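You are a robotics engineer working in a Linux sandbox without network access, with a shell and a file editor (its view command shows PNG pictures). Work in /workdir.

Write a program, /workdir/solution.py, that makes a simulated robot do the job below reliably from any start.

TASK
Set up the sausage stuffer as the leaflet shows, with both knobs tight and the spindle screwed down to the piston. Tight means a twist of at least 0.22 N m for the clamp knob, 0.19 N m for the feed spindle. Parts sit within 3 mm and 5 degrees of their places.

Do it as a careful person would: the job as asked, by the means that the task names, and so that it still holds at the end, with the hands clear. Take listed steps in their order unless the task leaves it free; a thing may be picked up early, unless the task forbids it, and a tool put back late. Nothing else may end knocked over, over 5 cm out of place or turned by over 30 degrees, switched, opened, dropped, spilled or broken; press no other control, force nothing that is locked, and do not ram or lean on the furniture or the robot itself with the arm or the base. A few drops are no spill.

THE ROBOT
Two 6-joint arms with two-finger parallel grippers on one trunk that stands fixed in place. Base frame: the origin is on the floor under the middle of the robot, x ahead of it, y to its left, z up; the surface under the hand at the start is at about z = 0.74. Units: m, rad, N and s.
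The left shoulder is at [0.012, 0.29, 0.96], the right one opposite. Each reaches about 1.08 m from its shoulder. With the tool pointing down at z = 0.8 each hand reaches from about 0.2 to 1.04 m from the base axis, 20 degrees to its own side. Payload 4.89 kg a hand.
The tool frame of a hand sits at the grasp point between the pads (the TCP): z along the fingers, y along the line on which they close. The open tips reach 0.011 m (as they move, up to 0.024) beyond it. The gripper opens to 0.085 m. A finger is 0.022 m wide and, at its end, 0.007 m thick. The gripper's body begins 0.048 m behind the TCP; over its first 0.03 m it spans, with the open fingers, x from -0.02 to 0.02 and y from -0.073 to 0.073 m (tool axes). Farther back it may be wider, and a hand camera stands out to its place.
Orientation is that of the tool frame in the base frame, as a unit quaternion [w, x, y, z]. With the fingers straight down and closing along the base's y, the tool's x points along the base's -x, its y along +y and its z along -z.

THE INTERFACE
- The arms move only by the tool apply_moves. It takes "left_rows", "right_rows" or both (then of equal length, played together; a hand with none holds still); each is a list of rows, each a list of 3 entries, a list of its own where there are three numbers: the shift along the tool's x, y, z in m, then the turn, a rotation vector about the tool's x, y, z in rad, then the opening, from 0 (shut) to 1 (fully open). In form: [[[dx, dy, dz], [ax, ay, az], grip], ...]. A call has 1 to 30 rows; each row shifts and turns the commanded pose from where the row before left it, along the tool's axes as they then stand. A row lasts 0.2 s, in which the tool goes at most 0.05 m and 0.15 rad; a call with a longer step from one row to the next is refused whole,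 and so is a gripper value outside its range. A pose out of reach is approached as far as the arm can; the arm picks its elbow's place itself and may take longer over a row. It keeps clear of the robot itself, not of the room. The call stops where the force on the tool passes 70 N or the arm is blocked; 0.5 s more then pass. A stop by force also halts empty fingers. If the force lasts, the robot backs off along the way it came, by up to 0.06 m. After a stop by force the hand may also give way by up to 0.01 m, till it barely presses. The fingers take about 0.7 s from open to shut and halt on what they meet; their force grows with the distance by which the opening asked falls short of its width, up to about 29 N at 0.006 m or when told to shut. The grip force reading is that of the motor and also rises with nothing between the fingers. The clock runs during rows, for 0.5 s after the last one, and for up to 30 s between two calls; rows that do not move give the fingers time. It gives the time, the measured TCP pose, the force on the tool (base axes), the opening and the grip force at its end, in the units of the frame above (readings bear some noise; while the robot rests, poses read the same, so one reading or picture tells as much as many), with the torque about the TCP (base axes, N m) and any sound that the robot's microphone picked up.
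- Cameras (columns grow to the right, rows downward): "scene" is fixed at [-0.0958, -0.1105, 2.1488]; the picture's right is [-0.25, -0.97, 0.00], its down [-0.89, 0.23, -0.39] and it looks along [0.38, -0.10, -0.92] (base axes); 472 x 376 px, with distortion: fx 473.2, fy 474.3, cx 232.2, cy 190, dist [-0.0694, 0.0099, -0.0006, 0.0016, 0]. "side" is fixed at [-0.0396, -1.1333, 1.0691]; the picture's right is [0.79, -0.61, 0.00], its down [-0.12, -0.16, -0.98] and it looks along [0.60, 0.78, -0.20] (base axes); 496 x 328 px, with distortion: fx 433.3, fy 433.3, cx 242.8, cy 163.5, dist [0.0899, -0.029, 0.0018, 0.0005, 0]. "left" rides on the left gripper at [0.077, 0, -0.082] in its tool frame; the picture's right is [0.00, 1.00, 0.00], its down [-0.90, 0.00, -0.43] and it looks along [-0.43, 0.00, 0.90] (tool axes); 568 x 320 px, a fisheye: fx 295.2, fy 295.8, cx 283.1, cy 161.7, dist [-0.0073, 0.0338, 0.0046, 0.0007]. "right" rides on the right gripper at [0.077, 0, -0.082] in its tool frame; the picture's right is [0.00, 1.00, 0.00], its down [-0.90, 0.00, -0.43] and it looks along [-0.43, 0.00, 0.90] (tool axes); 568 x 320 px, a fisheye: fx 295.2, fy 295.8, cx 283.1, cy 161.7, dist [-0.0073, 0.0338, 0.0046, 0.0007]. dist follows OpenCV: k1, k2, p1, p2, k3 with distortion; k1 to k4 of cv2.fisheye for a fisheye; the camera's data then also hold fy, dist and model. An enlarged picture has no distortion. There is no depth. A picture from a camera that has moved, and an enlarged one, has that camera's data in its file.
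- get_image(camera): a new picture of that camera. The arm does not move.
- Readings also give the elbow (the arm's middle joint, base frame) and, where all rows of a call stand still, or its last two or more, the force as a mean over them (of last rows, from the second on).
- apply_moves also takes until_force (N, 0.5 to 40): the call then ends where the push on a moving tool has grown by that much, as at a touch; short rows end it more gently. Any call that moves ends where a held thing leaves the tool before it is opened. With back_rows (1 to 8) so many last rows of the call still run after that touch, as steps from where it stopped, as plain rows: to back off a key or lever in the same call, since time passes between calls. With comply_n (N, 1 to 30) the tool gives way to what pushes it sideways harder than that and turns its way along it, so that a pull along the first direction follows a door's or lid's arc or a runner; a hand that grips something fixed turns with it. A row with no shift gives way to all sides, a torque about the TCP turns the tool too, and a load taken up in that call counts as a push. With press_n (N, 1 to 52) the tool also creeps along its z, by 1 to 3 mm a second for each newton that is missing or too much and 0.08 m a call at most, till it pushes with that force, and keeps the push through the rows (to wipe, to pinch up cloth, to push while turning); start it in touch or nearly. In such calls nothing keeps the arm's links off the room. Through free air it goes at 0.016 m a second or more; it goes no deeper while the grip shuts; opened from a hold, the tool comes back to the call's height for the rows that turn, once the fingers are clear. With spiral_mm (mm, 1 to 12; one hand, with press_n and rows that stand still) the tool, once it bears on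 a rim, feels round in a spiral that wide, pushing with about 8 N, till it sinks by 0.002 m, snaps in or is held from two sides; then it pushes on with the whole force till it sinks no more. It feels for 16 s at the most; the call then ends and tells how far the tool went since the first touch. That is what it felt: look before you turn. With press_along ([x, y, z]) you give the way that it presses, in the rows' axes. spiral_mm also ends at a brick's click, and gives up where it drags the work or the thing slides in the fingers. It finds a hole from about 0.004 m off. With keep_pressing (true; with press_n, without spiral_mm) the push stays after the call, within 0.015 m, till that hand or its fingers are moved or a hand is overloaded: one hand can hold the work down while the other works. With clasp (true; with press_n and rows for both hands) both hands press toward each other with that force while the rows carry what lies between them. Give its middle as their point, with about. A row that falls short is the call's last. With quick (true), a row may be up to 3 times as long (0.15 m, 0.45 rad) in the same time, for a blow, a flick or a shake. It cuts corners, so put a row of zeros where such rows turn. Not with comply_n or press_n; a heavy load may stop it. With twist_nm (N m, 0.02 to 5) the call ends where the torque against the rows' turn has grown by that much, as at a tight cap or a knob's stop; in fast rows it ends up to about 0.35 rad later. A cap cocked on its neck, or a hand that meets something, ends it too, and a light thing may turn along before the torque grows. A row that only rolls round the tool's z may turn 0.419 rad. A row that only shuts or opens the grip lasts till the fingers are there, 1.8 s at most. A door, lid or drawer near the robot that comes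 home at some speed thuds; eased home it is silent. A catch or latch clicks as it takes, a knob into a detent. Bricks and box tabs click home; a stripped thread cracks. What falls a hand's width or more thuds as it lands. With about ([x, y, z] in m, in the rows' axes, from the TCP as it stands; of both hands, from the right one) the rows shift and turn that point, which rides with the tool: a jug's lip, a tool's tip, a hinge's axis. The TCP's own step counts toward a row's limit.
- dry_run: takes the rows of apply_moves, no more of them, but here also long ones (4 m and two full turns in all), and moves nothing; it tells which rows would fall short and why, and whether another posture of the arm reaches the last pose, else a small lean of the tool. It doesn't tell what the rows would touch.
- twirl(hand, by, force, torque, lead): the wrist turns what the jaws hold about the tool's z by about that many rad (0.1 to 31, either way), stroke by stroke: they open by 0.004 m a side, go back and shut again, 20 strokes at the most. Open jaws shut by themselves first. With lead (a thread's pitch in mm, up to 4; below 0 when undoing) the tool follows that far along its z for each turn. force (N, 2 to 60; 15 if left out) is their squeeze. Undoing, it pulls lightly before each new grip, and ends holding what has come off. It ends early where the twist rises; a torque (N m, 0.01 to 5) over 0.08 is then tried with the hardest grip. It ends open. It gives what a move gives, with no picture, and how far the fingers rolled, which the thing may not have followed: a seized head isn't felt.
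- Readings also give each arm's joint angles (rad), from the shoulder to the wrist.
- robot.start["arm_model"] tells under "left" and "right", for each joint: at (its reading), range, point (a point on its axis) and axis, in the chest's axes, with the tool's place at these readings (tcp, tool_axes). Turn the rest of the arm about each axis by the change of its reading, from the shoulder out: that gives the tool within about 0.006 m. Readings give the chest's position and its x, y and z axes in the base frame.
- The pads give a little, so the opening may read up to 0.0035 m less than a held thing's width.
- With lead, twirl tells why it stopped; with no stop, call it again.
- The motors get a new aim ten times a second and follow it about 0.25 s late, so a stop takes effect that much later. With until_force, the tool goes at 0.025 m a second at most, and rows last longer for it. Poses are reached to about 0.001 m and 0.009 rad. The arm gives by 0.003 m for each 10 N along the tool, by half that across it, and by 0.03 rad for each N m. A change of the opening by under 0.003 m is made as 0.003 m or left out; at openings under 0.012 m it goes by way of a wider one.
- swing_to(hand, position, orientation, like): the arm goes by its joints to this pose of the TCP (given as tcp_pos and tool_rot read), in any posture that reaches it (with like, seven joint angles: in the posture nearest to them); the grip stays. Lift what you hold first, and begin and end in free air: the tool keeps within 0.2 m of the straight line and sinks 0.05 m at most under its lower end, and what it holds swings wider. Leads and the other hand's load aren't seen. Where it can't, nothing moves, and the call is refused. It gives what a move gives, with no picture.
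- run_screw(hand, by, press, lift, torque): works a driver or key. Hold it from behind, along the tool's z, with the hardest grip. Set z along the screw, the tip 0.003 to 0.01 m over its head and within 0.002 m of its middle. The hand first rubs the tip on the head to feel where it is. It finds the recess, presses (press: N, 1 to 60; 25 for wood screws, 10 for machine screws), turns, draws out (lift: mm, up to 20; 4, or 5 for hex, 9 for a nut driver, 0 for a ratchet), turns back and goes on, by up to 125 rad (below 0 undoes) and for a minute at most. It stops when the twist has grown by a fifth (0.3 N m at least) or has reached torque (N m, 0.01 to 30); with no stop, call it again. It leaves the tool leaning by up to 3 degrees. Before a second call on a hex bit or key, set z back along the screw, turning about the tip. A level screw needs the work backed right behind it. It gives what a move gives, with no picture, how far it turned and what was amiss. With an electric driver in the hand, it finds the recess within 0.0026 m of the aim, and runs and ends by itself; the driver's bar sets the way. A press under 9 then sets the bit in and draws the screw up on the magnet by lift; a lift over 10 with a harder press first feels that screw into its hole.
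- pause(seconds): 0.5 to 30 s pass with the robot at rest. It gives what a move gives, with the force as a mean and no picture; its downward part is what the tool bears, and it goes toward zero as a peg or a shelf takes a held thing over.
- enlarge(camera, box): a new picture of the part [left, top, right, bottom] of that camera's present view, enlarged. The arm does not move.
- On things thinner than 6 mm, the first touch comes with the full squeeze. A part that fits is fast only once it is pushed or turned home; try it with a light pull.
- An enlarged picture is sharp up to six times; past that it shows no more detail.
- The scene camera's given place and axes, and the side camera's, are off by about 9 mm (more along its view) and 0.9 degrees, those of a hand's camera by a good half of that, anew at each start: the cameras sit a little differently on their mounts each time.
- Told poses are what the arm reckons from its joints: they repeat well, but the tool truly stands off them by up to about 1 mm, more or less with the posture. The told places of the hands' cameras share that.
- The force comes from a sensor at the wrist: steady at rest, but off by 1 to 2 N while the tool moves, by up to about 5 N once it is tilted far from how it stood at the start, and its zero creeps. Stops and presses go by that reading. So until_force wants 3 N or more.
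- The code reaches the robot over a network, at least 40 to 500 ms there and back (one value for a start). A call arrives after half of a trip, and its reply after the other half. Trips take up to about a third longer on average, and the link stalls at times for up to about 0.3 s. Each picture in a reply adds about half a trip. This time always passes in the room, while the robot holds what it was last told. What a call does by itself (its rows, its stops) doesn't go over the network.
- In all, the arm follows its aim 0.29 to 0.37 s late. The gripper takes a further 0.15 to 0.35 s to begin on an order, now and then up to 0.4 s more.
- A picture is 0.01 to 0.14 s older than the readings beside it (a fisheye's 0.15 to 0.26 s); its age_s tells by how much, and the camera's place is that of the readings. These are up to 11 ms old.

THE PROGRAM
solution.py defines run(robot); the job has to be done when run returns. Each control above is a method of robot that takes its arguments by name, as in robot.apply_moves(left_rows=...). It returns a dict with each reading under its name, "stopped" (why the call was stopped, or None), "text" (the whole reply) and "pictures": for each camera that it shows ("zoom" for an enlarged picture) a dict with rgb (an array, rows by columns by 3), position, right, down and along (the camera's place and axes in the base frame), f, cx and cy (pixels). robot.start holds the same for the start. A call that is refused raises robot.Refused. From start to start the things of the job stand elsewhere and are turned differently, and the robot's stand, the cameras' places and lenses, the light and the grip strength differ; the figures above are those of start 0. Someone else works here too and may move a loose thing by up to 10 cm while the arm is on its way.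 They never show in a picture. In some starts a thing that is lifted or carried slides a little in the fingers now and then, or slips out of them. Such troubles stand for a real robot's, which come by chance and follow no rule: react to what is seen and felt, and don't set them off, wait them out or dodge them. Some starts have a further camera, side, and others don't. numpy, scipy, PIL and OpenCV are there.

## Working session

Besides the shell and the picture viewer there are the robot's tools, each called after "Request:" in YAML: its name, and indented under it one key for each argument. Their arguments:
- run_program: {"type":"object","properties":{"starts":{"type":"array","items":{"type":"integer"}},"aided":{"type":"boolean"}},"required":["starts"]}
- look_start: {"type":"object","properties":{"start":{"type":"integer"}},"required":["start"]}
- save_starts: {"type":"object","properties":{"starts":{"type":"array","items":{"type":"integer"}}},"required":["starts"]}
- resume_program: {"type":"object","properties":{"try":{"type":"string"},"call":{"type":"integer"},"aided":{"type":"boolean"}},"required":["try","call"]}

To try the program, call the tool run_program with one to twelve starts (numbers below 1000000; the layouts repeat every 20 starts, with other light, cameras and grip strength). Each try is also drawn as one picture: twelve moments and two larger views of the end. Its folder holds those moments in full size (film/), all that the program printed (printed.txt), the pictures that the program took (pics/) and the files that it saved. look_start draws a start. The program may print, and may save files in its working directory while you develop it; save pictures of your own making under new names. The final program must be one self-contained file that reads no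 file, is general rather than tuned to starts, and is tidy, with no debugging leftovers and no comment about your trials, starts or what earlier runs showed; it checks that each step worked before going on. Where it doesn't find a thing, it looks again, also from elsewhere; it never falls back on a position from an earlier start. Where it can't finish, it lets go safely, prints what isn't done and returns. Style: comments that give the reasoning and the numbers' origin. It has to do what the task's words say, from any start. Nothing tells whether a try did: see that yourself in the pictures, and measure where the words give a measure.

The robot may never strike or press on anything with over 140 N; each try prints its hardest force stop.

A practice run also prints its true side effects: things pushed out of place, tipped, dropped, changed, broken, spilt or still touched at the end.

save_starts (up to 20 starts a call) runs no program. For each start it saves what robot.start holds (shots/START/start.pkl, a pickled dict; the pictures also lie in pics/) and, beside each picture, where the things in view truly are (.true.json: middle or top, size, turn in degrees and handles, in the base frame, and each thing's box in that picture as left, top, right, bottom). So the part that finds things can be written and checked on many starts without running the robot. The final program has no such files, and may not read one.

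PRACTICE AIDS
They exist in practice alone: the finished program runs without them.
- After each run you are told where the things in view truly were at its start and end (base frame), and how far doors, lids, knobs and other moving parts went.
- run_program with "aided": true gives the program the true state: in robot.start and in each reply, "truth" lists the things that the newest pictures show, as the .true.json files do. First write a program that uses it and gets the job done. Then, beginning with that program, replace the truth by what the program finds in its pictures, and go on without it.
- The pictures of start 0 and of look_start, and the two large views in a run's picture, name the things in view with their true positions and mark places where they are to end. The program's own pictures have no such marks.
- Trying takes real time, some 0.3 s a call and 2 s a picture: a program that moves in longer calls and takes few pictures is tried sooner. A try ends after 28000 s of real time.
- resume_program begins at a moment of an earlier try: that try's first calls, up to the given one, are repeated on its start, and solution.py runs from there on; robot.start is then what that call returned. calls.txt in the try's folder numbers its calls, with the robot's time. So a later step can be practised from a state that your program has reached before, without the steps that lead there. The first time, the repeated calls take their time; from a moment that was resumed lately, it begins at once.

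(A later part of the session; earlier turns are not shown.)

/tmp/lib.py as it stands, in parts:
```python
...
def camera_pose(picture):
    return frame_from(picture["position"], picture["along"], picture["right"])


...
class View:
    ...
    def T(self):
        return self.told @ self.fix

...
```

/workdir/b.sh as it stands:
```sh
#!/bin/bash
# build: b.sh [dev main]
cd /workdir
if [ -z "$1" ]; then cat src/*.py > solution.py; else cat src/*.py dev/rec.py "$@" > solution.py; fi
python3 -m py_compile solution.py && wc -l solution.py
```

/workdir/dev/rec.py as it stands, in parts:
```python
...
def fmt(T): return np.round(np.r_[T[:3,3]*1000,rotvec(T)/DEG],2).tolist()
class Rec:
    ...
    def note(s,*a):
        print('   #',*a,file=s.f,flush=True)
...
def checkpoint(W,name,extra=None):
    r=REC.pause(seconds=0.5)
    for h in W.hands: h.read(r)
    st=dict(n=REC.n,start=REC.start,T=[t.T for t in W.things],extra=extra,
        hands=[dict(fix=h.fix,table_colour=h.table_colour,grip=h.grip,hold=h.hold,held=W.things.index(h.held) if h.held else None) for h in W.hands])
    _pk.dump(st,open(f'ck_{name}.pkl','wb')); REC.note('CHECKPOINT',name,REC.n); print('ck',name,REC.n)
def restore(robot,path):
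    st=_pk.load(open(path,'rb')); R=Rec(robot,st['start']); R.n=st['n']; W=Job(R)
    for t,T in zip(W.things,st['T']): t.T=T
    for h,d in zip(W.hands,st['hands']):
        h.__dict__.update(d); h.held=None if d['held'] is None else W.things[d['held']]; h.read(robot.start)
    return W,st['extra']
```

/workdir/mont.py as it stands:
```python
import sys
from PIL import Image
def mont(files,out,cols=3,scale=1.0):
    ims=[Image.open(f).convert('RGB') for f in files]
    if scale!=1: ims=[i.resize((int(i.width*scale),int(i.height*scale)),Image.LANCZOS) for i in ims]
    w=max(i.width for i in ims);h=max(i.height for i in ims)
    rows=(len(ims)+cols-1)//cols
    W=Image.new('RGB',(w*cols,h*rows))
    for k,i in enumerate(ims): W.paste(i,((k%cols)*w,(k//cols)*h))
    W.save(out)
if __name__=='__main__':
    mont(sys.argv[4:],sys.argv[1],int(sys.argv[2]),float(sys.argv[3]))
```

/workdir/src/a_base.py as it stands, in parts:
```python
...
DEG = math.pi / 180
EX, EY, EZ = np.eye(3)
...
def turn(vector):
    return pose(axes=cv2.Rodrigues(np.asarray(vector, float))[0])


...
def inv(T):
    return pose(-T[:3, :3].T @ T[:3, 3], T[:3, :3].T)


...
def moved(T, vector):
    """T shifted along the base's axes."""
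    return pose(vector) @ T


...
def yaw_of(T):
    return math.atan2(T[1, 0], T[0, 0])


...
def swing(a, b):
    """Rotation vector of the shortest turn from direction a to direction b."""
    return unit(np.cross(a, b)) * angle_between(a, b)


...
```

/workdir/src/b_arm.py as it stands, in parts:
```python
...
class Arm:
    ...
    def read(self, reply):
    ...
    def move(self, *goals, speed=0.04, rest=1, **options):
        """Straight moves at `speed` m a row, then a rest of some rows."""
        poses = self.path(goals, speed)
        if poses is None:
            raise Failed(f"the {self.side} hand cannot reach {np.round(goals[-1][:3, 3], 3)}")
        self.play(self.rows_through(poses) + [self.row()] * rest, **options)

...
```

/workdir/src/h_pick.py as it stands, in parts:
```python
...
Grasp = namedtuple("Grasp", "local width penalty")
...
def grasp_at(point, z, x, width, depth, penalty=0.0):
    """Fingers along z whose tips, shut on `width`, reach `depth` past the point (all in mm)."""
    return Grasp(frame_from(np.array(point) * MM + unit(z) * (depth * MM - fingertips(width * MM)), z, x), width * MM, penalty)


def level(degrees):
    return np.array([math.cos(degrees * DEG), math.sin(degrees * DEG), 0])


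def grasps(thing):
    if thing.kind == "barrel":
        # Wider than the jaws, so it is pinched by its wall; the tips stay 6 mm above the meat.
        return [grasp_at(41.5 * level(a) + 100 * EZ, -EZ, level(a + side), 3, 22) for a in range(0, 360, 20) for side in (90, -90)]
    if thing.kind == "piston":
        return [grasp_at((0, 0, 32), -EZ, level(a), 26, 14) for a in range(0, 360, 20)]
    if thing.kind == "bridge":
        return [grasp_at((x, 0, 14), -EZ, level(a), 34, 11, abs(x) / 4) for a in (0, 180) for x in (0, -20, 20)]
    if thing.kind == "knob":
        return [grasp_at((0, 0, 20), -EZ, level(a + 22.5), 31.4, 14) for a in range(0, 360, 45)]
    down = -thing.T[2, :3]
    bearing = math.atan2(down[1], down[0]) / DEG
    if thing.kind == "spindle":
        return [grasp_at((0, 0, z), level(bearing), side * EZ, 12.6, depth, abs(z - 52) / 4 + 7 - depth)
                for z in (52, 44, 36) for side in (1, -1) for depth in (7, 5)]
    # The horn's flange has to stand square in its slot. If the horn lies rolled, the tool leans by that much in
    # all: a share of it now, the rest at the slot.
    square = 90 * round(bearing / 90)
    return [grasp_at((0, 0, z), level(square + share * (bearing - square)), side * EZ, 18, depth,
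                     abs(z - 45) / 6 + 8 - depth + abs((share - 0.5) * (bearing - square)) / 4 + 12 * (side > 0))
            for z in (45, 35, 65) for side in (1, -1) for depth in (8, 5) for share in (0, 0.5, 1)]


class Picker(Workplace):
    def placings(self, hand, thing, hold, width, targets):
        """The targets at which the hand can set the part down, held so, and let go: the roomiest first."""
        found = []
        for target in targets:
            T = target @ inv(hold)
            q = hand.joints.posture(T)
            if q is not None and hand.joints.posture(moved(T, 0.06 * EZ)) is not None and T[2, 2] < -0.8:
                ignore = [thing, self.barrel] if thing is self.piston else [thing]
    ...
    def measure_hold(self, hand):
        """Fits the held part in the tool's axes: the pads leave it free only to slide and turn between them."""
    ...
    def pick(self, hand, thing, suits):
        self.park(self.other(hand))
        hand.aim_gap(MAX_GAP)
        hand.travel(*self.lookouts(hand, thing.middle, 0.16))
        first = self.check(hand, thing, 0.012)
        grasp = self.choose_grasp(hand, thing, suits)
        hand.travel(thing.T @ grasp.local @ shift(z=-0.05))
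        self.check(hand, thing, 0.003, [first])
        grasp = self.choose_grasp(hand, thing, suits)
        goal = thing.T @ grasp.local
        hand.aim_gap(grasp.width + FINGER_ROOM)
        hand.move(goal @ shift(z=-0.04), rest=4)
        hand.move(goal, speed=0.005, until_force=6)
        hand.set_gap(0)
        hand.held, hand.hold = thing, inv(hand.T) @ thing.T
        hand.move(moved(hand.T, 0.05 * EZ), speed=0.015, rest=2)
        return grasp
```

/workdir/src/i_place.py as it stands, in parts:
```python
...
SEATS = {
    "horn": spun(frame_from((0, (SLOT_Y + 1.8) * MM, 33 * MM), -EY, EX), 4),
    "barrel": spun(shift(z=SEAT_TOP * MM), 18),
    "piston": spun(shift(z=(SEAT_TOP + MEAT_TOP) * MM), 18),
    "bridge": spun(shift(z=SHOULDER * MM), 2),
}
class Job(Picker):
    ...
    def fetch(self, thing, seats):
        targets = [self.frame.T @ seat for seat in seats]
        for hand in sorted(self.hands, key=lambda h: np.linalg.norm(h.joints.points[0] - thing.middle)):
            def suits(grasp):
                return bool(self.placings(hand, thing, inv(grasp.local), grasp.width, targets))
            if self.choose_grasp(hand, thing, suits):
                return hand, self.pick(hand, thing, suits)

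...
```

Request:
resume_program:
  try: "008_start0"
  call: 37
  aided: true

```text
start 0: the program ran to its end; ended at 142 s after 34 calls; force stops 0; side effects: none; picture: runs/010_start0/film.png
truly, at the start (base frame, m): stuffer frame middle [0.484, -0.242, 0.834], turned 177.0 degrees; stuffing horn middle [0.328, -0.534, 0.753], turned -136.0 degrees; filled barrel middle [0.449, -0.044, 0.79], turned -145.0 degrees; piston middle [0.674, -0.023, 0.756], turned 47.0 degrees; bridge middle [0.417, 0.116, 0.747], turned 37.0 degrees; clamp knob middle [0.48, -0.534, 0.75], turned 2.0 degrees; clamp knob middle [0.318, -0.238, 0.75], turned -114.0 degrees; feed spindle middle [0.35, -0.424, 0.766], turned -168.0 degrees; drying board middle [0.436, -0.427, 0.759], turned -97.0 degrees; leaflet middle [0.74, -0.588, 0.873], turned -92.0 degrees
truly, at the end (base frame, m): stuffer frame middle [0.484, -0.242, 0.834], turned 177.0 degrees; stuffing horn middle [0.491, -0.137, 0.777], turned 178.0 degrees; filled barrel middle [0.449, -0.044, 0.79], turned -145.0 degrees; piston middle [0.674, -0.023, 0.756], turned 47.0 degrees; bridge middle [0.417, 0.116, 0.747], turned 37.0 degrees; clamp knob middle [0.48, -0.534, 0.75], turned 2.0 degrees; clamp knob middle [0.318, -0.238, 0.75], turned -114.0 degrees; feed spindle middle [0.35, -0.424, 0.766], turned -168.0 degrees; drying board middle [0.436, -0.427, 0.759], turned -97.0 degrees
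ck horn 61
```

```bash
cd /workdir; cat > l.sh <<'E'
#!/bin/bash
# l.sh run [from-pattern] : compact log
d=$(ls -d /workdir/runs/$1* | tail -1)
sed -e 's/STOP stopped in row \([0-9]*\) ([a-z]* hand): the force on the tool changed.*/TOUCH \1/' -e 's/_rows//' $d/log.txt | sed -n "${2:-1},${3:-\$}p" | cut -c1-${W:-260}
E
chmod +x l.sh; ./l.sh 010; python3 mont.py /tmp/a.png 4 0.85 $(ls runs/010_start0/ov/*.jpg | tail -8)
```

```text
39 mv right=26 t=93.0 p=[0.3232,-0.5349,0.9126] F=[-0.08,0.56,-0.15] M=[-0.11,0.01,-0.02] gap=0.0853 g=0.1 q6=-0.483  
   # fit 40 check 1.0 d [-2.19, 0.3, -3.43, -0.3, -0.53, -1.08]
42 mv right=8 t=96.0 p=[0.3315,-0.5386,0.8192] F=[-0.12,-0.46,0.03] M=[0.04,-0.02,0.01] gap=0.0853 g=0.0 q6=-0.094  
   # fit 43 check 0.99 d [0.04, 0.16, 0.08, -0.2, 0.02, 0.04]
44 mv right=5 t=98.3 p=[0.3316,-0.5383,0.8088] F=[0.16,0.06,0.31] M=[0.0,0.03,0.01] gap=0.0384 g=0.1 q6=-0.087  
45 mv right=12 until_force=6 t=101.5 p=[0.3345,-0.5412,0.7693] F=[-0.5,0.6,0.4] M=[-0.07,-0.06,0.01] gap=0.0384 g=0.0 q6=-0.086  
46 mv right=3 t=103.5 p=[0.3345,-0.5412,0.7694] F=[-0.46,0.55,0.59] M=[-0.02,-0.04,0.01] gap=0.0191 g=28.9 q6=-0.086  
47 mv right=9 t=106.1 p=[0.3339,-0.5413,0.8187] F=[-0.7,0.06,0.04] M=[-0.03,-0.1,-0.02] gap=0.0191 g=28.8 q6=-0.087  
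   # hold [-45.49, -0.49, 16.19, -69.39, 69.38, -69.32]
   # fit 48 measure_hold 0.85 d [-1.04, -0.16, 0.19, 0.17, 0.33, 0.29]
   # hold [-46.44, -0.93, 16.63, -69.64, 69.48, -68.83]
50 mv right=28 t=113.1 p=[0.4902,-0.1522,0.9184] F=[0.19,-0.12,0.43] M=[0.06,-0.01,0.01] gap=0.0189 g=28.2 q6=1.916  
   # fit 51 measure_hold 0.7 d [-0.6, -1.68, -0.92, -6.52, -0.1, 0.03]
   # fit 52 sight_frame 0.86 d [0.01, -0.46, 0.38, -0.0, -0.02, 0.07]
   # hold [-47.07, -0.74, 15.64, -74.37, 66.22, -73.64] frame [483.43, -248.42, 740.38, 0.05, 0.21, 176.87]
54 mv right=12 t=117.2 p=[0.4937,-0.1058,0.8382] F=[2.16,0.02,1.56] M=[0.02,0.09,-0.05] gap=0.0189 g=28.8 q6=1.977  
   # fit 55 measure_hold 0.68 d [1.2, 0.47, -6.75, 1.24, 16.28, -0.44]
   # fit 56 sight_frame 1.0 d [-0.24, -0.76, -0.07, 0.0, 0.0, -0.17]
   # hold [-39.61, -0.4, 21.44, -85.67, 78.35, -63.84] frame [483.71, -247.68, 740.31, 0.05, 0.22, 176.7]
58 mv right=18 t=122.5 p=[0.4916,-0.1335,0.8266] F=[-0.38,0.75,0.17] M=[-0.04,-0.06,0.03] gap=0.0189 g=29.4 q6=2.068  
   # fit 59 measure_hold 0.69 d [1.92, -0.2, -1.35, 0.49, -0.65, -0.12]
   # fit 60 sight_frame 0.93 d [0.3, 0.35, -0.28, 0.0, -0.01, 0.23]
   # hold [-37.93, -0.7, 19.63, -84.77, 78.2, -63.9] frame [483.39, -248.01, 740.03, 0.06, 0.22, 176.93]
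61 pause seconds=0.5 t=124.3 p=[0.4915,-0.1335,0.8267] F=[-0.4,0.73,0.3] M=[-0.07,-0.06,0.04] gap=0.0189 g=28.8 q6=2.068  
   # CHECKPOINT horn 61
   # goal [490.82, -135.97, 781.09, 123.34, 118.2, -22.37]
62 mv right=3 t=125.7 p=[0.4909,-0.1353,0.8205] F=[0.48,1.47,2.54] M=[-0.12,0.1,-0.05] gap=0.0189 g=28.9 q6=2.058  
63 mv right=8 t=128.1 p=[0.4908,-0.1363,0.818] F=[-0.11,1.22,3.18] M=[-0.09,0.02,-0.03] gap=0.0189 g=28.7 q6=2.061  
64 mv right=12 t=131.3 p=[0.4908,-0.1362,0.8176] F=[-0.58,0.67,2.71] M=[-0.16,-0.01,-0.01] gap=0.0189 g=29.2 q6=2.054  
65 mv right=12 t=134.5 p=[0.4907,-0.1362,0.8176] F=[-0.81,-0.16,0.12] M=[-0.03,-0.08,0.01] gap=0.0189 g=28.5 q6=2.053  
67 mv right=14 until_force=4 t=136.7 p=[0.4906,-0.136,0.8161] F=[-0.3,-0.4,-0.5] M=[0.07,-0.01,0.0] gap=0.0189 g=28.8 q6=2.058 TOUCH 6
   # fit 68 measure_hold 0.68 d [-1.09, 1.57, 2.95, 6.83, -10.97, 0.59]
   # horn in frame [0.48, -67.57, 73.93, 101.13, -6.28, 3.74]
69 mv right=3 t=138.8 p=[0.4907,-0.136,0.8162] F=[-0.43,-0.26,-0.19] M=[0.02,-0.02,0.01] gap=0.0319 g=0.0 q6=2.058  
70 mv right=8 t=141.2 p=[0.4906,-0.1372,0.8968] F=[-0.3,0.6,-0.25] M=[-0.1,0.0,-0.01] gap=0.0319 g=0.0 q6=2.053  
   # [{'name': 'stuffing horn', 'centre': [0.491, -0.137, 0.777], 'size': [0.036, 0.112, 0.036], 'yaw': 178.0, 'tilt': 33, 'foot_top_z': [0.732, 0.823]}] [{'name': 'stuffer frame', 'centre': [0.484, -0.242, 0.834], 'size': [0.2, 0.16, 0.188], 'yaw': 177.0, 'ti
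```

View /tmp/a.png

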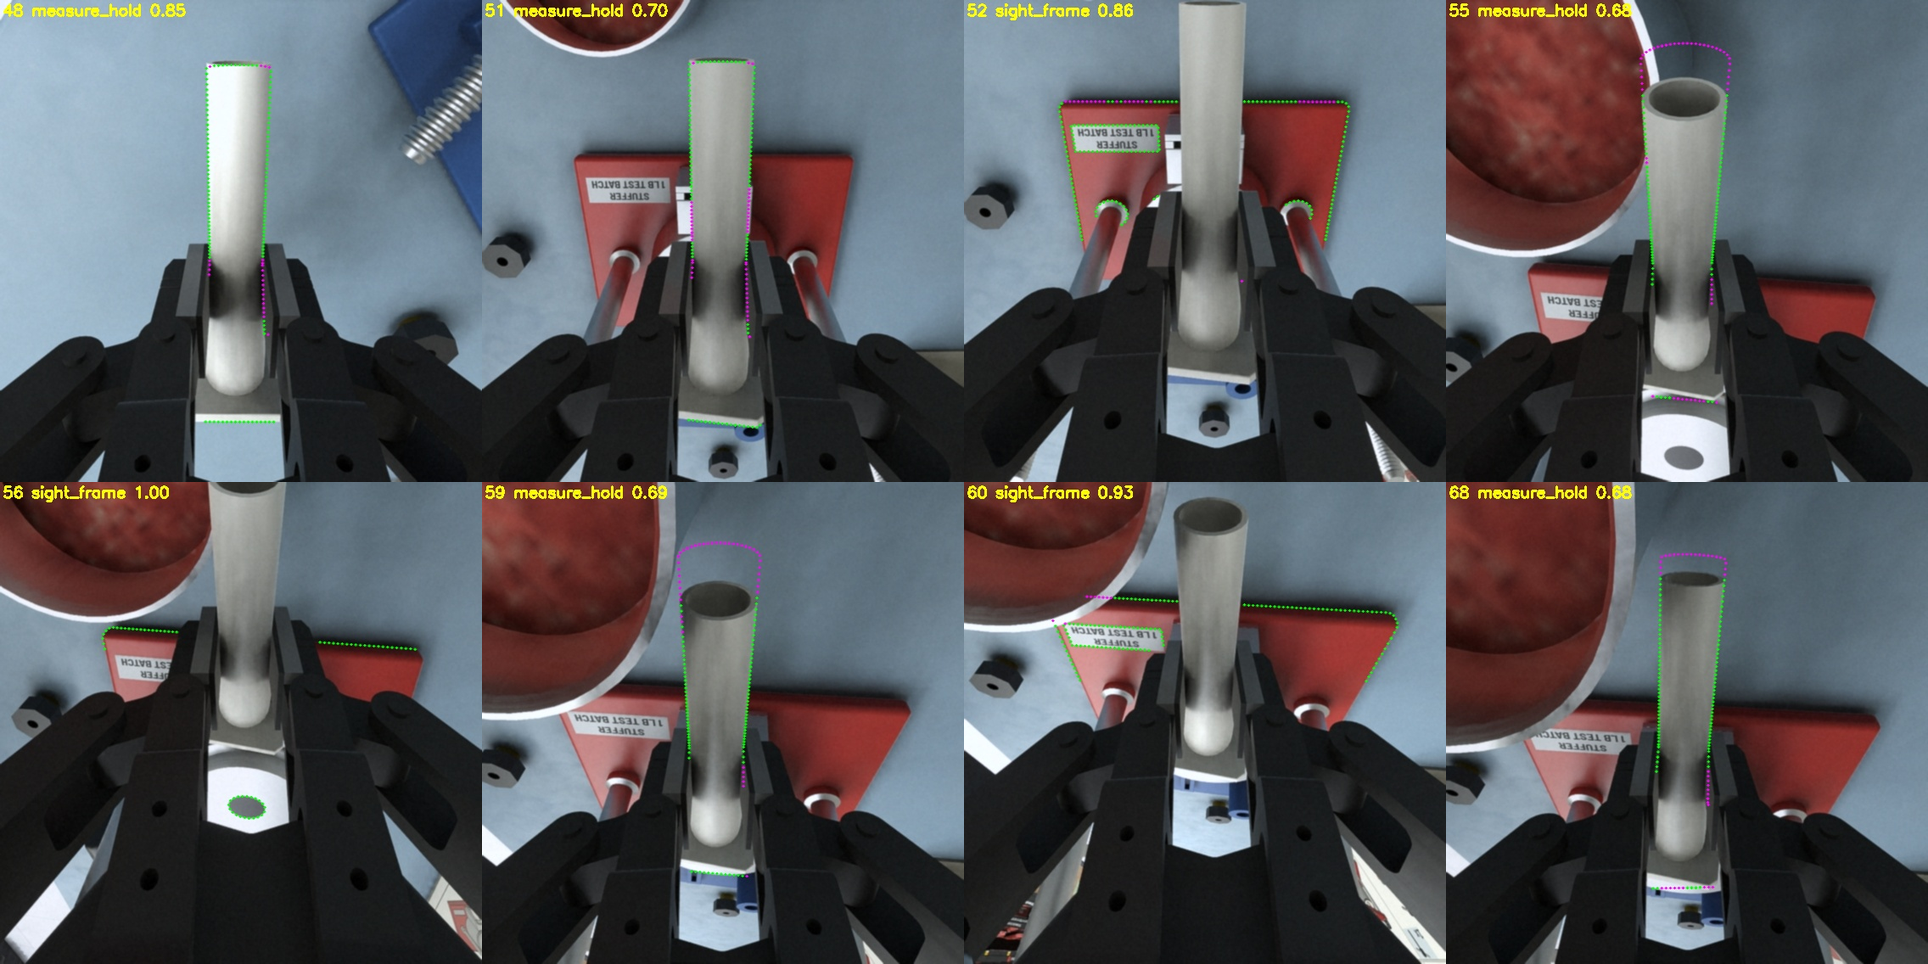

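```bash
cd /workdir && python3 - <<'E'
s=open('src/h_pick.py').read()
old=s[s.index("    return [grasp_at((0, 0, z), level(square"):s.index("class Picker")]
new='''    found = [grasp_at((0, 0, z), level(square + share * (bearing - square)), side * EZ, 18, depth,
                      abs(z - 45) / 6 + 8 - depth + abs((share - 0.5) * (bearing - square)) / 4 + 12 * (side > 0))
             for z in (45, 35, 65) for side in (1, -1) for depth in (8, 5) for share in (0, 0.5, 1)]
    return [Grasp(g.local @ turn(EZ * a * DEG), g.width, g.penalty + abs(a) / 2) for g in found for a in (0, -8, 8)]


'''
s=s.replace(old,new)
s=s.replace('''        hand.held, hand.hold = thing, inv(hand.T) @ thing.T
''','''        hand.held, hand.hold = thing, inv(hand.T) @ thing.T
        if thing.kind == "horn":
            axis = hand.hold[:3, 2]
            hand.hold = turn(swing(axis, axis * (1, 0, 1))) @ hand.hold
''')
open('src/h_pick.py','w').write(s)
E
cat > dev/m_t2.py <<'E'

def run(robot):
    W,_=restore(robot,'/workdir/runs/008_start0/ck_cal.pkl'); R=REC
    hand,grasp=W.fetch(W.horn,SEATS['horn'])
    def m(tag): W.measure_hold(hand); R.note(tag,'hold',fmt(hand.hold))
    m('lifted'); m('again')
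    R.pause(seconds=5); m('paused')
    hand.move(moved(hand.T,0.1*EZ),rest=2); m('up')
    hand.move(moved(hand.T,0.1*EX),rest=2); m('x')
    hand.move(moved(hand.T,0.1*EY),rest=2); m('y')
    s=-np.sign(hand.q[5])
    for k in range(3):
        hand.move(hand.T@turn(EZ*s),rest=2); m('roll')
    for k in range(3):
        hand.move(moved(hand.T,0.25*EY*(-1)**k),rest=2); m('yy')
E
./b.sh dev/m_t2.py
```

```text
1188 solution.py
```

Request:
resume_program:
  try: "008_start0"
  call: 37
  aided: true

```text
start 0: the program crashed; ended at 121 s after 16 calls; force stops 0; side effects: stuffer horn is still touched; picture: runs/011_start0/film.png
truly, at the start (base frame, m): stuffer frame middle [0.484, -0.242, 0.834], turned 177.0 degrees; stuffing horn middle [0.328, -0.534, 0.753], turned -136.0 degrees; filled barrel middle [0.449, -0.044, 0.79], turned -145.0 degrees; piston middle [0.674, -0.023, 0.756], turned 47.0 degrees; bridge middle [0.417, 0.116, 0.747], turned 37.0 degrees; clamp knob middle [0.48, -0.534, 0.75], turned 2.0 degrees; clamp knob middle [0.318, -0.238, 0.75], turned -114.0 degrees; feed spindle middle [0.35, -0.424, 0.766], turned -168.0 degrees; drying board middle [0.436, -0.427, 0.759], turned -97.0 degrees; leaflet middle [0.74, -0.588, 0.873], turned -92.0 degrees
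truly, at the end (base frame, m): stuffer frame middle [0.484, -0.242, 0.834], turned 177.0 degrees; stuffing horn middle [0.327, -0.536, 0.903], turned -130.0 degrees; filled barrel middle [0.449, -0.044, 0.79], turned -145.0 degrees; piston middle [0.674, -0.023, 0.756], turned 47.0 degrees; bridge middle [0.417, 0.116, 0.747], turned 37.0 degrees; clamp knob middle [0.48, -0.534, 0.75], turned 2.0 degrees; clamp knob middle [0.318, -0.238, 0.75], turned -114.0 degrees; feed spindle middle [0.35, -0.424, 0.766], turned -168.0 degrees; drying board middle [0.436, -0.427, 0.759], turned -97.0 degrees; leaflet middle [0.74, -0.588, 0.873], turned -92.0 degrees
Traceback (most recent call last):
  File "solution.py", line 1182, in run
    hand.move(moved(hand.T,0.1*EX),rest=2); m('x')
    ~~~~~~~~~^^^^^^^^^^^^^^^^^^^^^^^^^^^^^
  File "solution.py", line 388, in move
    raise Failed(f"the {self.side} hand cannot reach {np.round(goals[-1][:3, 3], 3)}")
<run_path>.Failed: the right hand cannot reach [ 0.434 -0.541  0.92 ]
```

```bash
cd /workdir; ./l.sh 011 7 | grep -v '# .* hold \['; python3 mont.py /tmp/a.png 6 0.55 $(ls runs/011_start0/ov/*.jpg | tail -12)
```

```text
46 mv right=3 t=108.8 p=[0.334,-0.5416,0.7699] F=[-0.33,0.23,0.75] M=[-0.11,-0.05,-0.02] gap=0.0191 g=28.4 q6=2.918  
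47 mv right=9 t=111.5 p=[0.3336,-0.5414,0.8194] F=[0.36,0.3,-0.57] M=[-0.05,0.04,-0.03] gap=0.0191 g=29.1 q6=2.918  
   # fit 48 measure_hold 0.92 d [0.34, 0.88, 0.45, 0.41, -0.18, 2.04]
   # fit 49 measure_hold 0.9 d [-0.01, -0.02, -0.02, -0.02, -0.01, 0.04]
50 pause seconds=5 t=117.7 p=[0.3337,-0.5414,0.8194] F=[0.45,0.28,-0.59] M=[-0.04,0.04,-0.03] gap=0.0191 g=28.7 q6=2.918  
   # fit 51 measure_hold 0.91 d [0.0, 0.03, 0.01, 0.01, -0.0, -0.12]
52 mv right=8 t=120.4 p=[0.3336,-0.5411,0.9199] F=[0.27,-0.24,-0.1] M=[0.08,0.07,-0.02] gap=0.0191 g=29.3 q6=2.918  
   # fit 53 measure_hold 0.85 d [0.1, 0.08, 0.14, 0.06, -0.03, -0.01]
```

View /tmp/a.png

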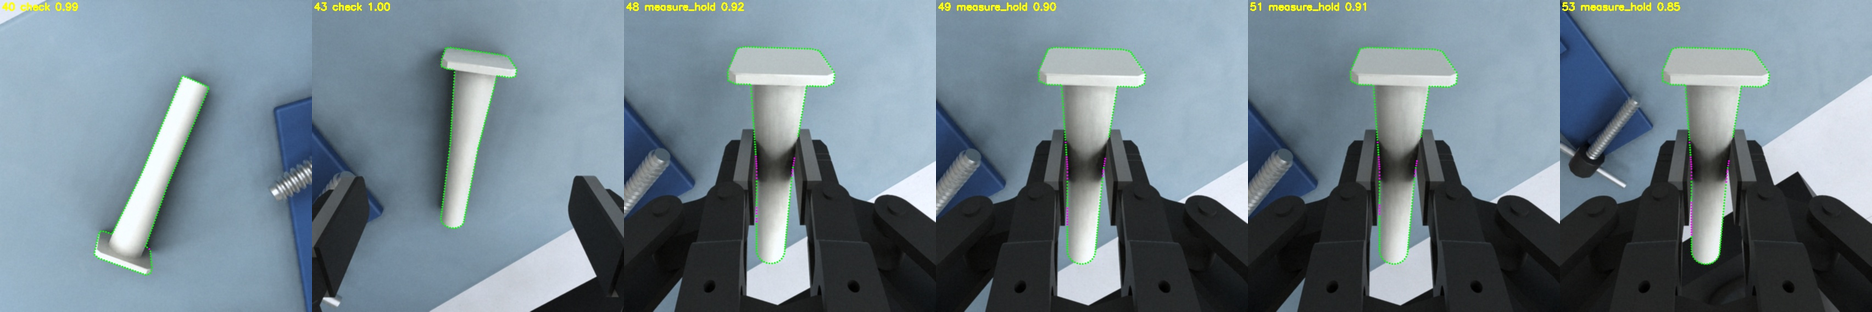

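```bash
cd /workdir && cat > dev/m_t2.py <<'E'

def run(robot):
    W,_=restore(robot,'/workdir/runs/008_start0/ck_cal.pkl'); R=REC
    hand,grasp=W.fetch(W.horn,SEATS['horn'])
    def m(tag): W.measure_hold(hand); R.note(tag,'hold',fmt(hand.hold))
    m('lifted')
    hand.move(moved(hand.T,0.16*EZ),rest=2); m('up')
    checkpoint(W,'held',tuple(grasp))
    s=-np.sign(hand.q[5])
    for k in range(3):
        hand.move(hand.T@turn(EZ*s),rest=2); m('roll')
    hand.move(moved(hand.T,0.1*EX),rest=2); m('x')
    for k in range(4):
        hand.move(moved(hand.T,0.3*EY*(-1)**k),rest=2); m('yy')
E
./b.sh dev/m_t2.py
```

```text
1187 solution.py
```

Request:
resume_program:
  try: "008_start0"
  call: 37
  aided: true

```text
start 0: the program ran to its end; ended at 145 s after 30 calls; force stops 0; side effects: stuffer horn is still touched; picture: runs/012_start0/film.png
truly, at the start (base frame, m): stuffer frame middle [0.484, -0.242, 0.834], turned 177.0 degrees; stuffing horn middle [0.328, -0.534, 0.753], turned -136.0 degrees; filled barrel middle [0.449, -0.044, 0.79], turned -145.0 degrees; piston middle [0.674, -0.023, 0.756], turned 47.0 degrees; bridge middle [0.417, 0.116, 0.747], turned 37.0 degrees; clamp knob middle [0.48, -0.534, 0.75], turned 2.0 degrees; clamp knob middle [0.318, -0.238, 0.75], turned -114.0 degrees; feed spindle middle [0.35, -0.424, 0.766], turned -168.0 degrees; drying board middle [0.436, -0.427, 0.759], turned -97.0 degrees; leaflet middle [0.74, -0.588, 0.873], turned -92.0 degrees
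truly, at the end (base frame, m): stuffer frame middle [0.484, -0.242, 0.834], turned 177.0 degrees; stuffing horn middle [0.442, -0.551, 0.965], turned 42.0 degrees; filled barrel middle [0.449, -0.044, 0.79], turned -145.0 degrees; piston middle [0.674, -0.023, 0.756], turned 47.0 degrees; bridge middle [0.417, 0.116, 0.747], turned 37.0 degrees; clamp knob middle [0.48, -0.534, 0.75], turned 2.0 degrees; clamp knob middle [0.318, -0.238, 0.75], turned -114.0 degrees; feed spindle middle [0.35, -0.424, 0.766], turned -168.0 degrees; drying board middle [0.436, -0.427, 0.759], turned -97.0 degrees; leaflet middle [0.74, -0.588, 0.873], turned -92.0 degrees
ck held 51
```

```bash
cd /workdir; ./l.sh 012 7 | grep -v '# .* hold \[' | cut -c1-150
```

```text
46 mv right=3 t=109.0 p=[0.3344,-0.5421,0.7696] F=[-0.3,-0.26,0.25] M=[0.04,-0.05,0.03] gap=0.0191 g=28.9 q6=2.915  
47 mv right=9 t=111.6 p=[0.3337,-0.5424,0.8195] F=[0.11,0.91,-0.38] M=[-0.18,-0.01,-0.04] gap=0.0191 g=28.8 q6=2.913  
   # fit 48 measure_hold 0.9 d [0.07, 0.78, 0.39, 0.72, -0.1, 1.4]
49 mv right=9 t=114.5 p=[0.334,-0.5419,0.9798] F=[-0.46,0.53,-0.1] M=[-0.07,0.0,-0.03] gap=0.0191 g=28.7 q6=2.915  
   # fit 50 measure_hold 0.9 d [0.1, 0.43, -0.01, 0.09, -0.02, 0.05]
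51 pause seconds=0.5 t=116.0 p=[0.334,-0.542,0.9797] F=[-0.26,0.65,-0.14] M=[-0.08,-0.08,-0.02] gap=0.0191 g=28.7 q6=2.915  
   # CHECKPOINT held 51
52 mv right=13 t=119.4 p=[0.3343,-0.5421,0.9793] F=[-0.38,-0.3,0.32] M=[0.06,-0.06,-0.01] gap=0.0191 g=28.4 q6=1.915  
   # fit 53 measure_hold 0.73 d [-1.38, -0.79, -0.15, 0.16, -0.09, 0.16]
54 mv right=13 t=123.1 p=[0.3344,-0.5419,0.9799] F=[-0.41,0.38,-0.21] M=[-0.04,-0.06,0.0] gap=0.0191 g=29.2 q6=0.915  
   # fit 55 measure_hold 0.92 d [0.12, -0.95, -0.18, 0.14, -0.09, -0.18]
56 mv right=13 t=126.9 p=[0.3345,-0.5418,0.9797] F=[-0.18,-0.08,0.24] M=[0.04,-0.05,-0.02] gap=0.0191 g=28.9 q6=-0.087  
   # fit 57 measure_hold 0.94 d [1.07, -0.61, 0.28, -0.02, -0.06, 0.14]
58 mv right=8 t=129.6 p=[0.4341,-0.5418,0.9788] F=[-0.4,-0.08,-0.22] M=[0.02,-0.12,0.0] gap=0.0191 g=29.5 q6=0.147  
   # fit 59 measure_hold 0.86 d [-0.2, -0.07, -0.15, -0.02, 0.01, -0.16]
60 mv right=13 t=133.4 p=[0.433,-0.2411,0.9785] F=[0.31,-0.48,-0.04] M=[0.14,0.03,0.0] gap=0.0191 g=29.0 q6=0.962  
   # fit 61 measure_hold 0.64 d [0.07, 0.11, -0.12, 0.15, -0.04, 0.1]
62 mv right=13 t=137.1 p=[0.4337,-0.5415,0.9791] F=[0.13,0.41,-0.02] M=[-0.11,0.07,-0.04] gap=0.0191 g=29.0 q6=0.147  
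   # fit 63 measure_hold 0.86 d [0.11, 0.2, 0.32, -0.17, 0.22, -0.02]
64 mv right=13 t=140.8 p=[0.4323,-0.2416,0.9797] F=[0.04,-0.16,0.0] M=[0.13,0.0,0.0] gap=0.0191 g=29.1 q6=0.962  
   # fit 65 measure_hold 0.61 d [-0.19, 1.2, -0.92, 3.77, 0.25, -0.25]
66 mv right=13 t=144.6 p=[0.4336,-0.5418,0.9788] F=[0.32,0.16,-0.27] M=[-0.03,0.06,-0.02] gap=0.0191 g=29.0 q6=0.147  
   # fit 67 measure_hold 0.86 d [0.29, -0.33, 0.29, 0.06, 0.08, 0.21]
```

```bash
cd /workdir && cat > /tmp/t1.py <<'E'
exec(open('/workdir/dev/tools.py').read())
for s in (0,4):
    V,T0=pickle.load(open(f'/workdir/runs/005_start{s}/views.pkl','rb'))
    for v in V:
        M=inv(v['T'])@camera_pose(v); print(v['side'][0],v['tag'][:4],np.round(v['T'][:3,3],2),round(yaw_of(v['T'])/DEG),np.round(M[:3,3]*1000,2),'world',np.round(v['T'][:3,:3]@(M[:3,3]-[.077,0,-.082])*1000,2))
E
python3 /tmp/t1.py; ls runs/012_start0/pics | head -5; python3 mont.py /tmp/a.png 5 0.66 $(ls runs/012_start0/ov/*.jpg | tail -10)
```

```text
r surv [ 0.72 -0.28  1.2 ] 180 [ 77.7  -1.  -80.4] world [-0.7 -1.  -1.6]
r surv [ 0.72 -0.28  1.2 ] 180 [ 77.7  -1.  -80.4] world [-0.7 -1.  -1.6]
r surv [ 0.48 -0.28  1.2 ] 180 [ 77.6  -0.9 -80.5] world [-0.6 -0.9 -1.5]
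r surv [ 0.48 -0.28  1.2 ] 180 [ 77.6  -0.9 -80.5] world [-0.6 -0.9 -1.5]
l surv [0.72 0.26 1.2 ] 180 [ 76.64  -0.5  -81.05] world [ 0.36 -0.5  -0.95]
l surv [0.72 0.26 1.2 ] 180 [ 76.74  -0.6  -81.05] world [ 0.26 -0.6  -0.95]
l surv [0.48 0.26 1.2 ] -180 [ 76.85  -0.84 -81.19] world [ 0.14 -0.84 -0.81]
l surv [0.48 0.26 1.2 ] -180 [ 76.85  -0.84 -81.19] world [ 0.14 -0.84 -0.81]
r fram [ 0.47 -0.24  1.05] 180 [ 77.5  -0.7 -80.7] world [-0.5 -0.7 -1.3]
r fram [ 0.49 -0.23  1.05] 70 [ 75.6   -0.22 -80.67] world [-0.68 -1.25 -1.32]
r fram [ 0.49 -0.25  1.05] -70 [ 77.35   1.06 -80.89] world [-0.88 -0.69 -1.11]
r horn [ 0.33 -0.52  1.05] 100 [ 76.36  -0.68 -80.42] world [-0.57 -0.74 -1.58]
r knob [ 0.47 -0.53  1.05] 180 [ 77.5   -0.98 -80.5 ] world [-0.5  -0.98 -1.5 ]
r knob [ 0.32 -0.23  1.05] 100 [ 76.13  -0.56 -80.52] world [-0.4  -0.96 -1.48]
r spin [ 0.35 -0.41  1.05] 100 [ 76.31  -0.68 -80.42] world [-0.55 -0.79 -1.58]
l barr [ 0.45 -0.03  1.05] 100 [ 76.36  -0.2  -81.07] world [-0.09 -0.66 -0.93]
l pist [ 0.66 -0.02  1.05] 180 [ 76.57  -0.84 -81.41] world [ 0.43 -0.84 -0.59]
l brid [0.41 0.12 1.05] 100 [ 76.13  -0.15 -81.23] world [ 0.   -0.89 -0.77]
r surv [ 0.72 -0.28  1.2 ] 180 [ 77.34   0.67 -80.76] world [-0.34  0.67 -1.25]
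r surv [ 0.72 -0.28  1.2 ] 180 [ 77.44   0.67 -80.86] world [-0.44  0.67 -1.15]
r surv [ 0.48 -0.28  1.2 ] -180 [ 77.52   0.75 -80.57] world [-0.51  0.75 -1.44]
r surv [ 0.48 -0.28  1.2 ] -180 [ 77.52   0.75 -80.47] world [-0.51  0.75 -1.54]
l surv [0.72 0.26 1.2 ] -180 [ 77.54   0.16 -81.46] world [-0.54  0.15 -0.55]
l surv [0.72 0.26 1.2 ] -180 [ 77.54   0.16 -81.46] world [-0.54  0.15 -0.55]
l surv [0.48 0.26 1.2 ] 180 [ 77.69   0.08 -81.24] world [-0.7   0.09 -0.76]
l surv [0.48 0.26 1.2 ] 180 [ 77.69   0.08 -81.24] world [-0.7   0.09 -0.76]
r horn [ 0.61 -0.3   1.05] 180 [ 77.6    0.69 -81.  ] world [-0.6   0.69 -1.  ]
r knob [ 0.7  -0.35  1.05] -180 [ 77.32   0.86 -80.49] world [-0.33  0.86 -1.51]
r knob [ 0.48 -0.26  1.05] 180 [ 77.14   0.83 -80.76] world [-0.14  0.83 -1.25]
r spin [ 0.55 -0.03  1.05] -180 [ 77.5    0.61 -80.6 ] world [-0.5   0.61 -1.4 ]
l barr [0.56 0.12 1.05] 180 [ 77.3   0.3 -81.3] world [-0.3  0.3 -0.7]
l pist [0.86 0.28 1.05] 180 [ 77.3   0.  -81.3] world [-0.3  0.  -0.7]
l brid [0.63 0.29 1.05] 180 [ 77.5   0.4 -81.1] world [-0.5  0.4 -0.9]
053_zoom.json
053_zoom.png
057_zoom.json
057_zoom.png
063_zoom.json
```

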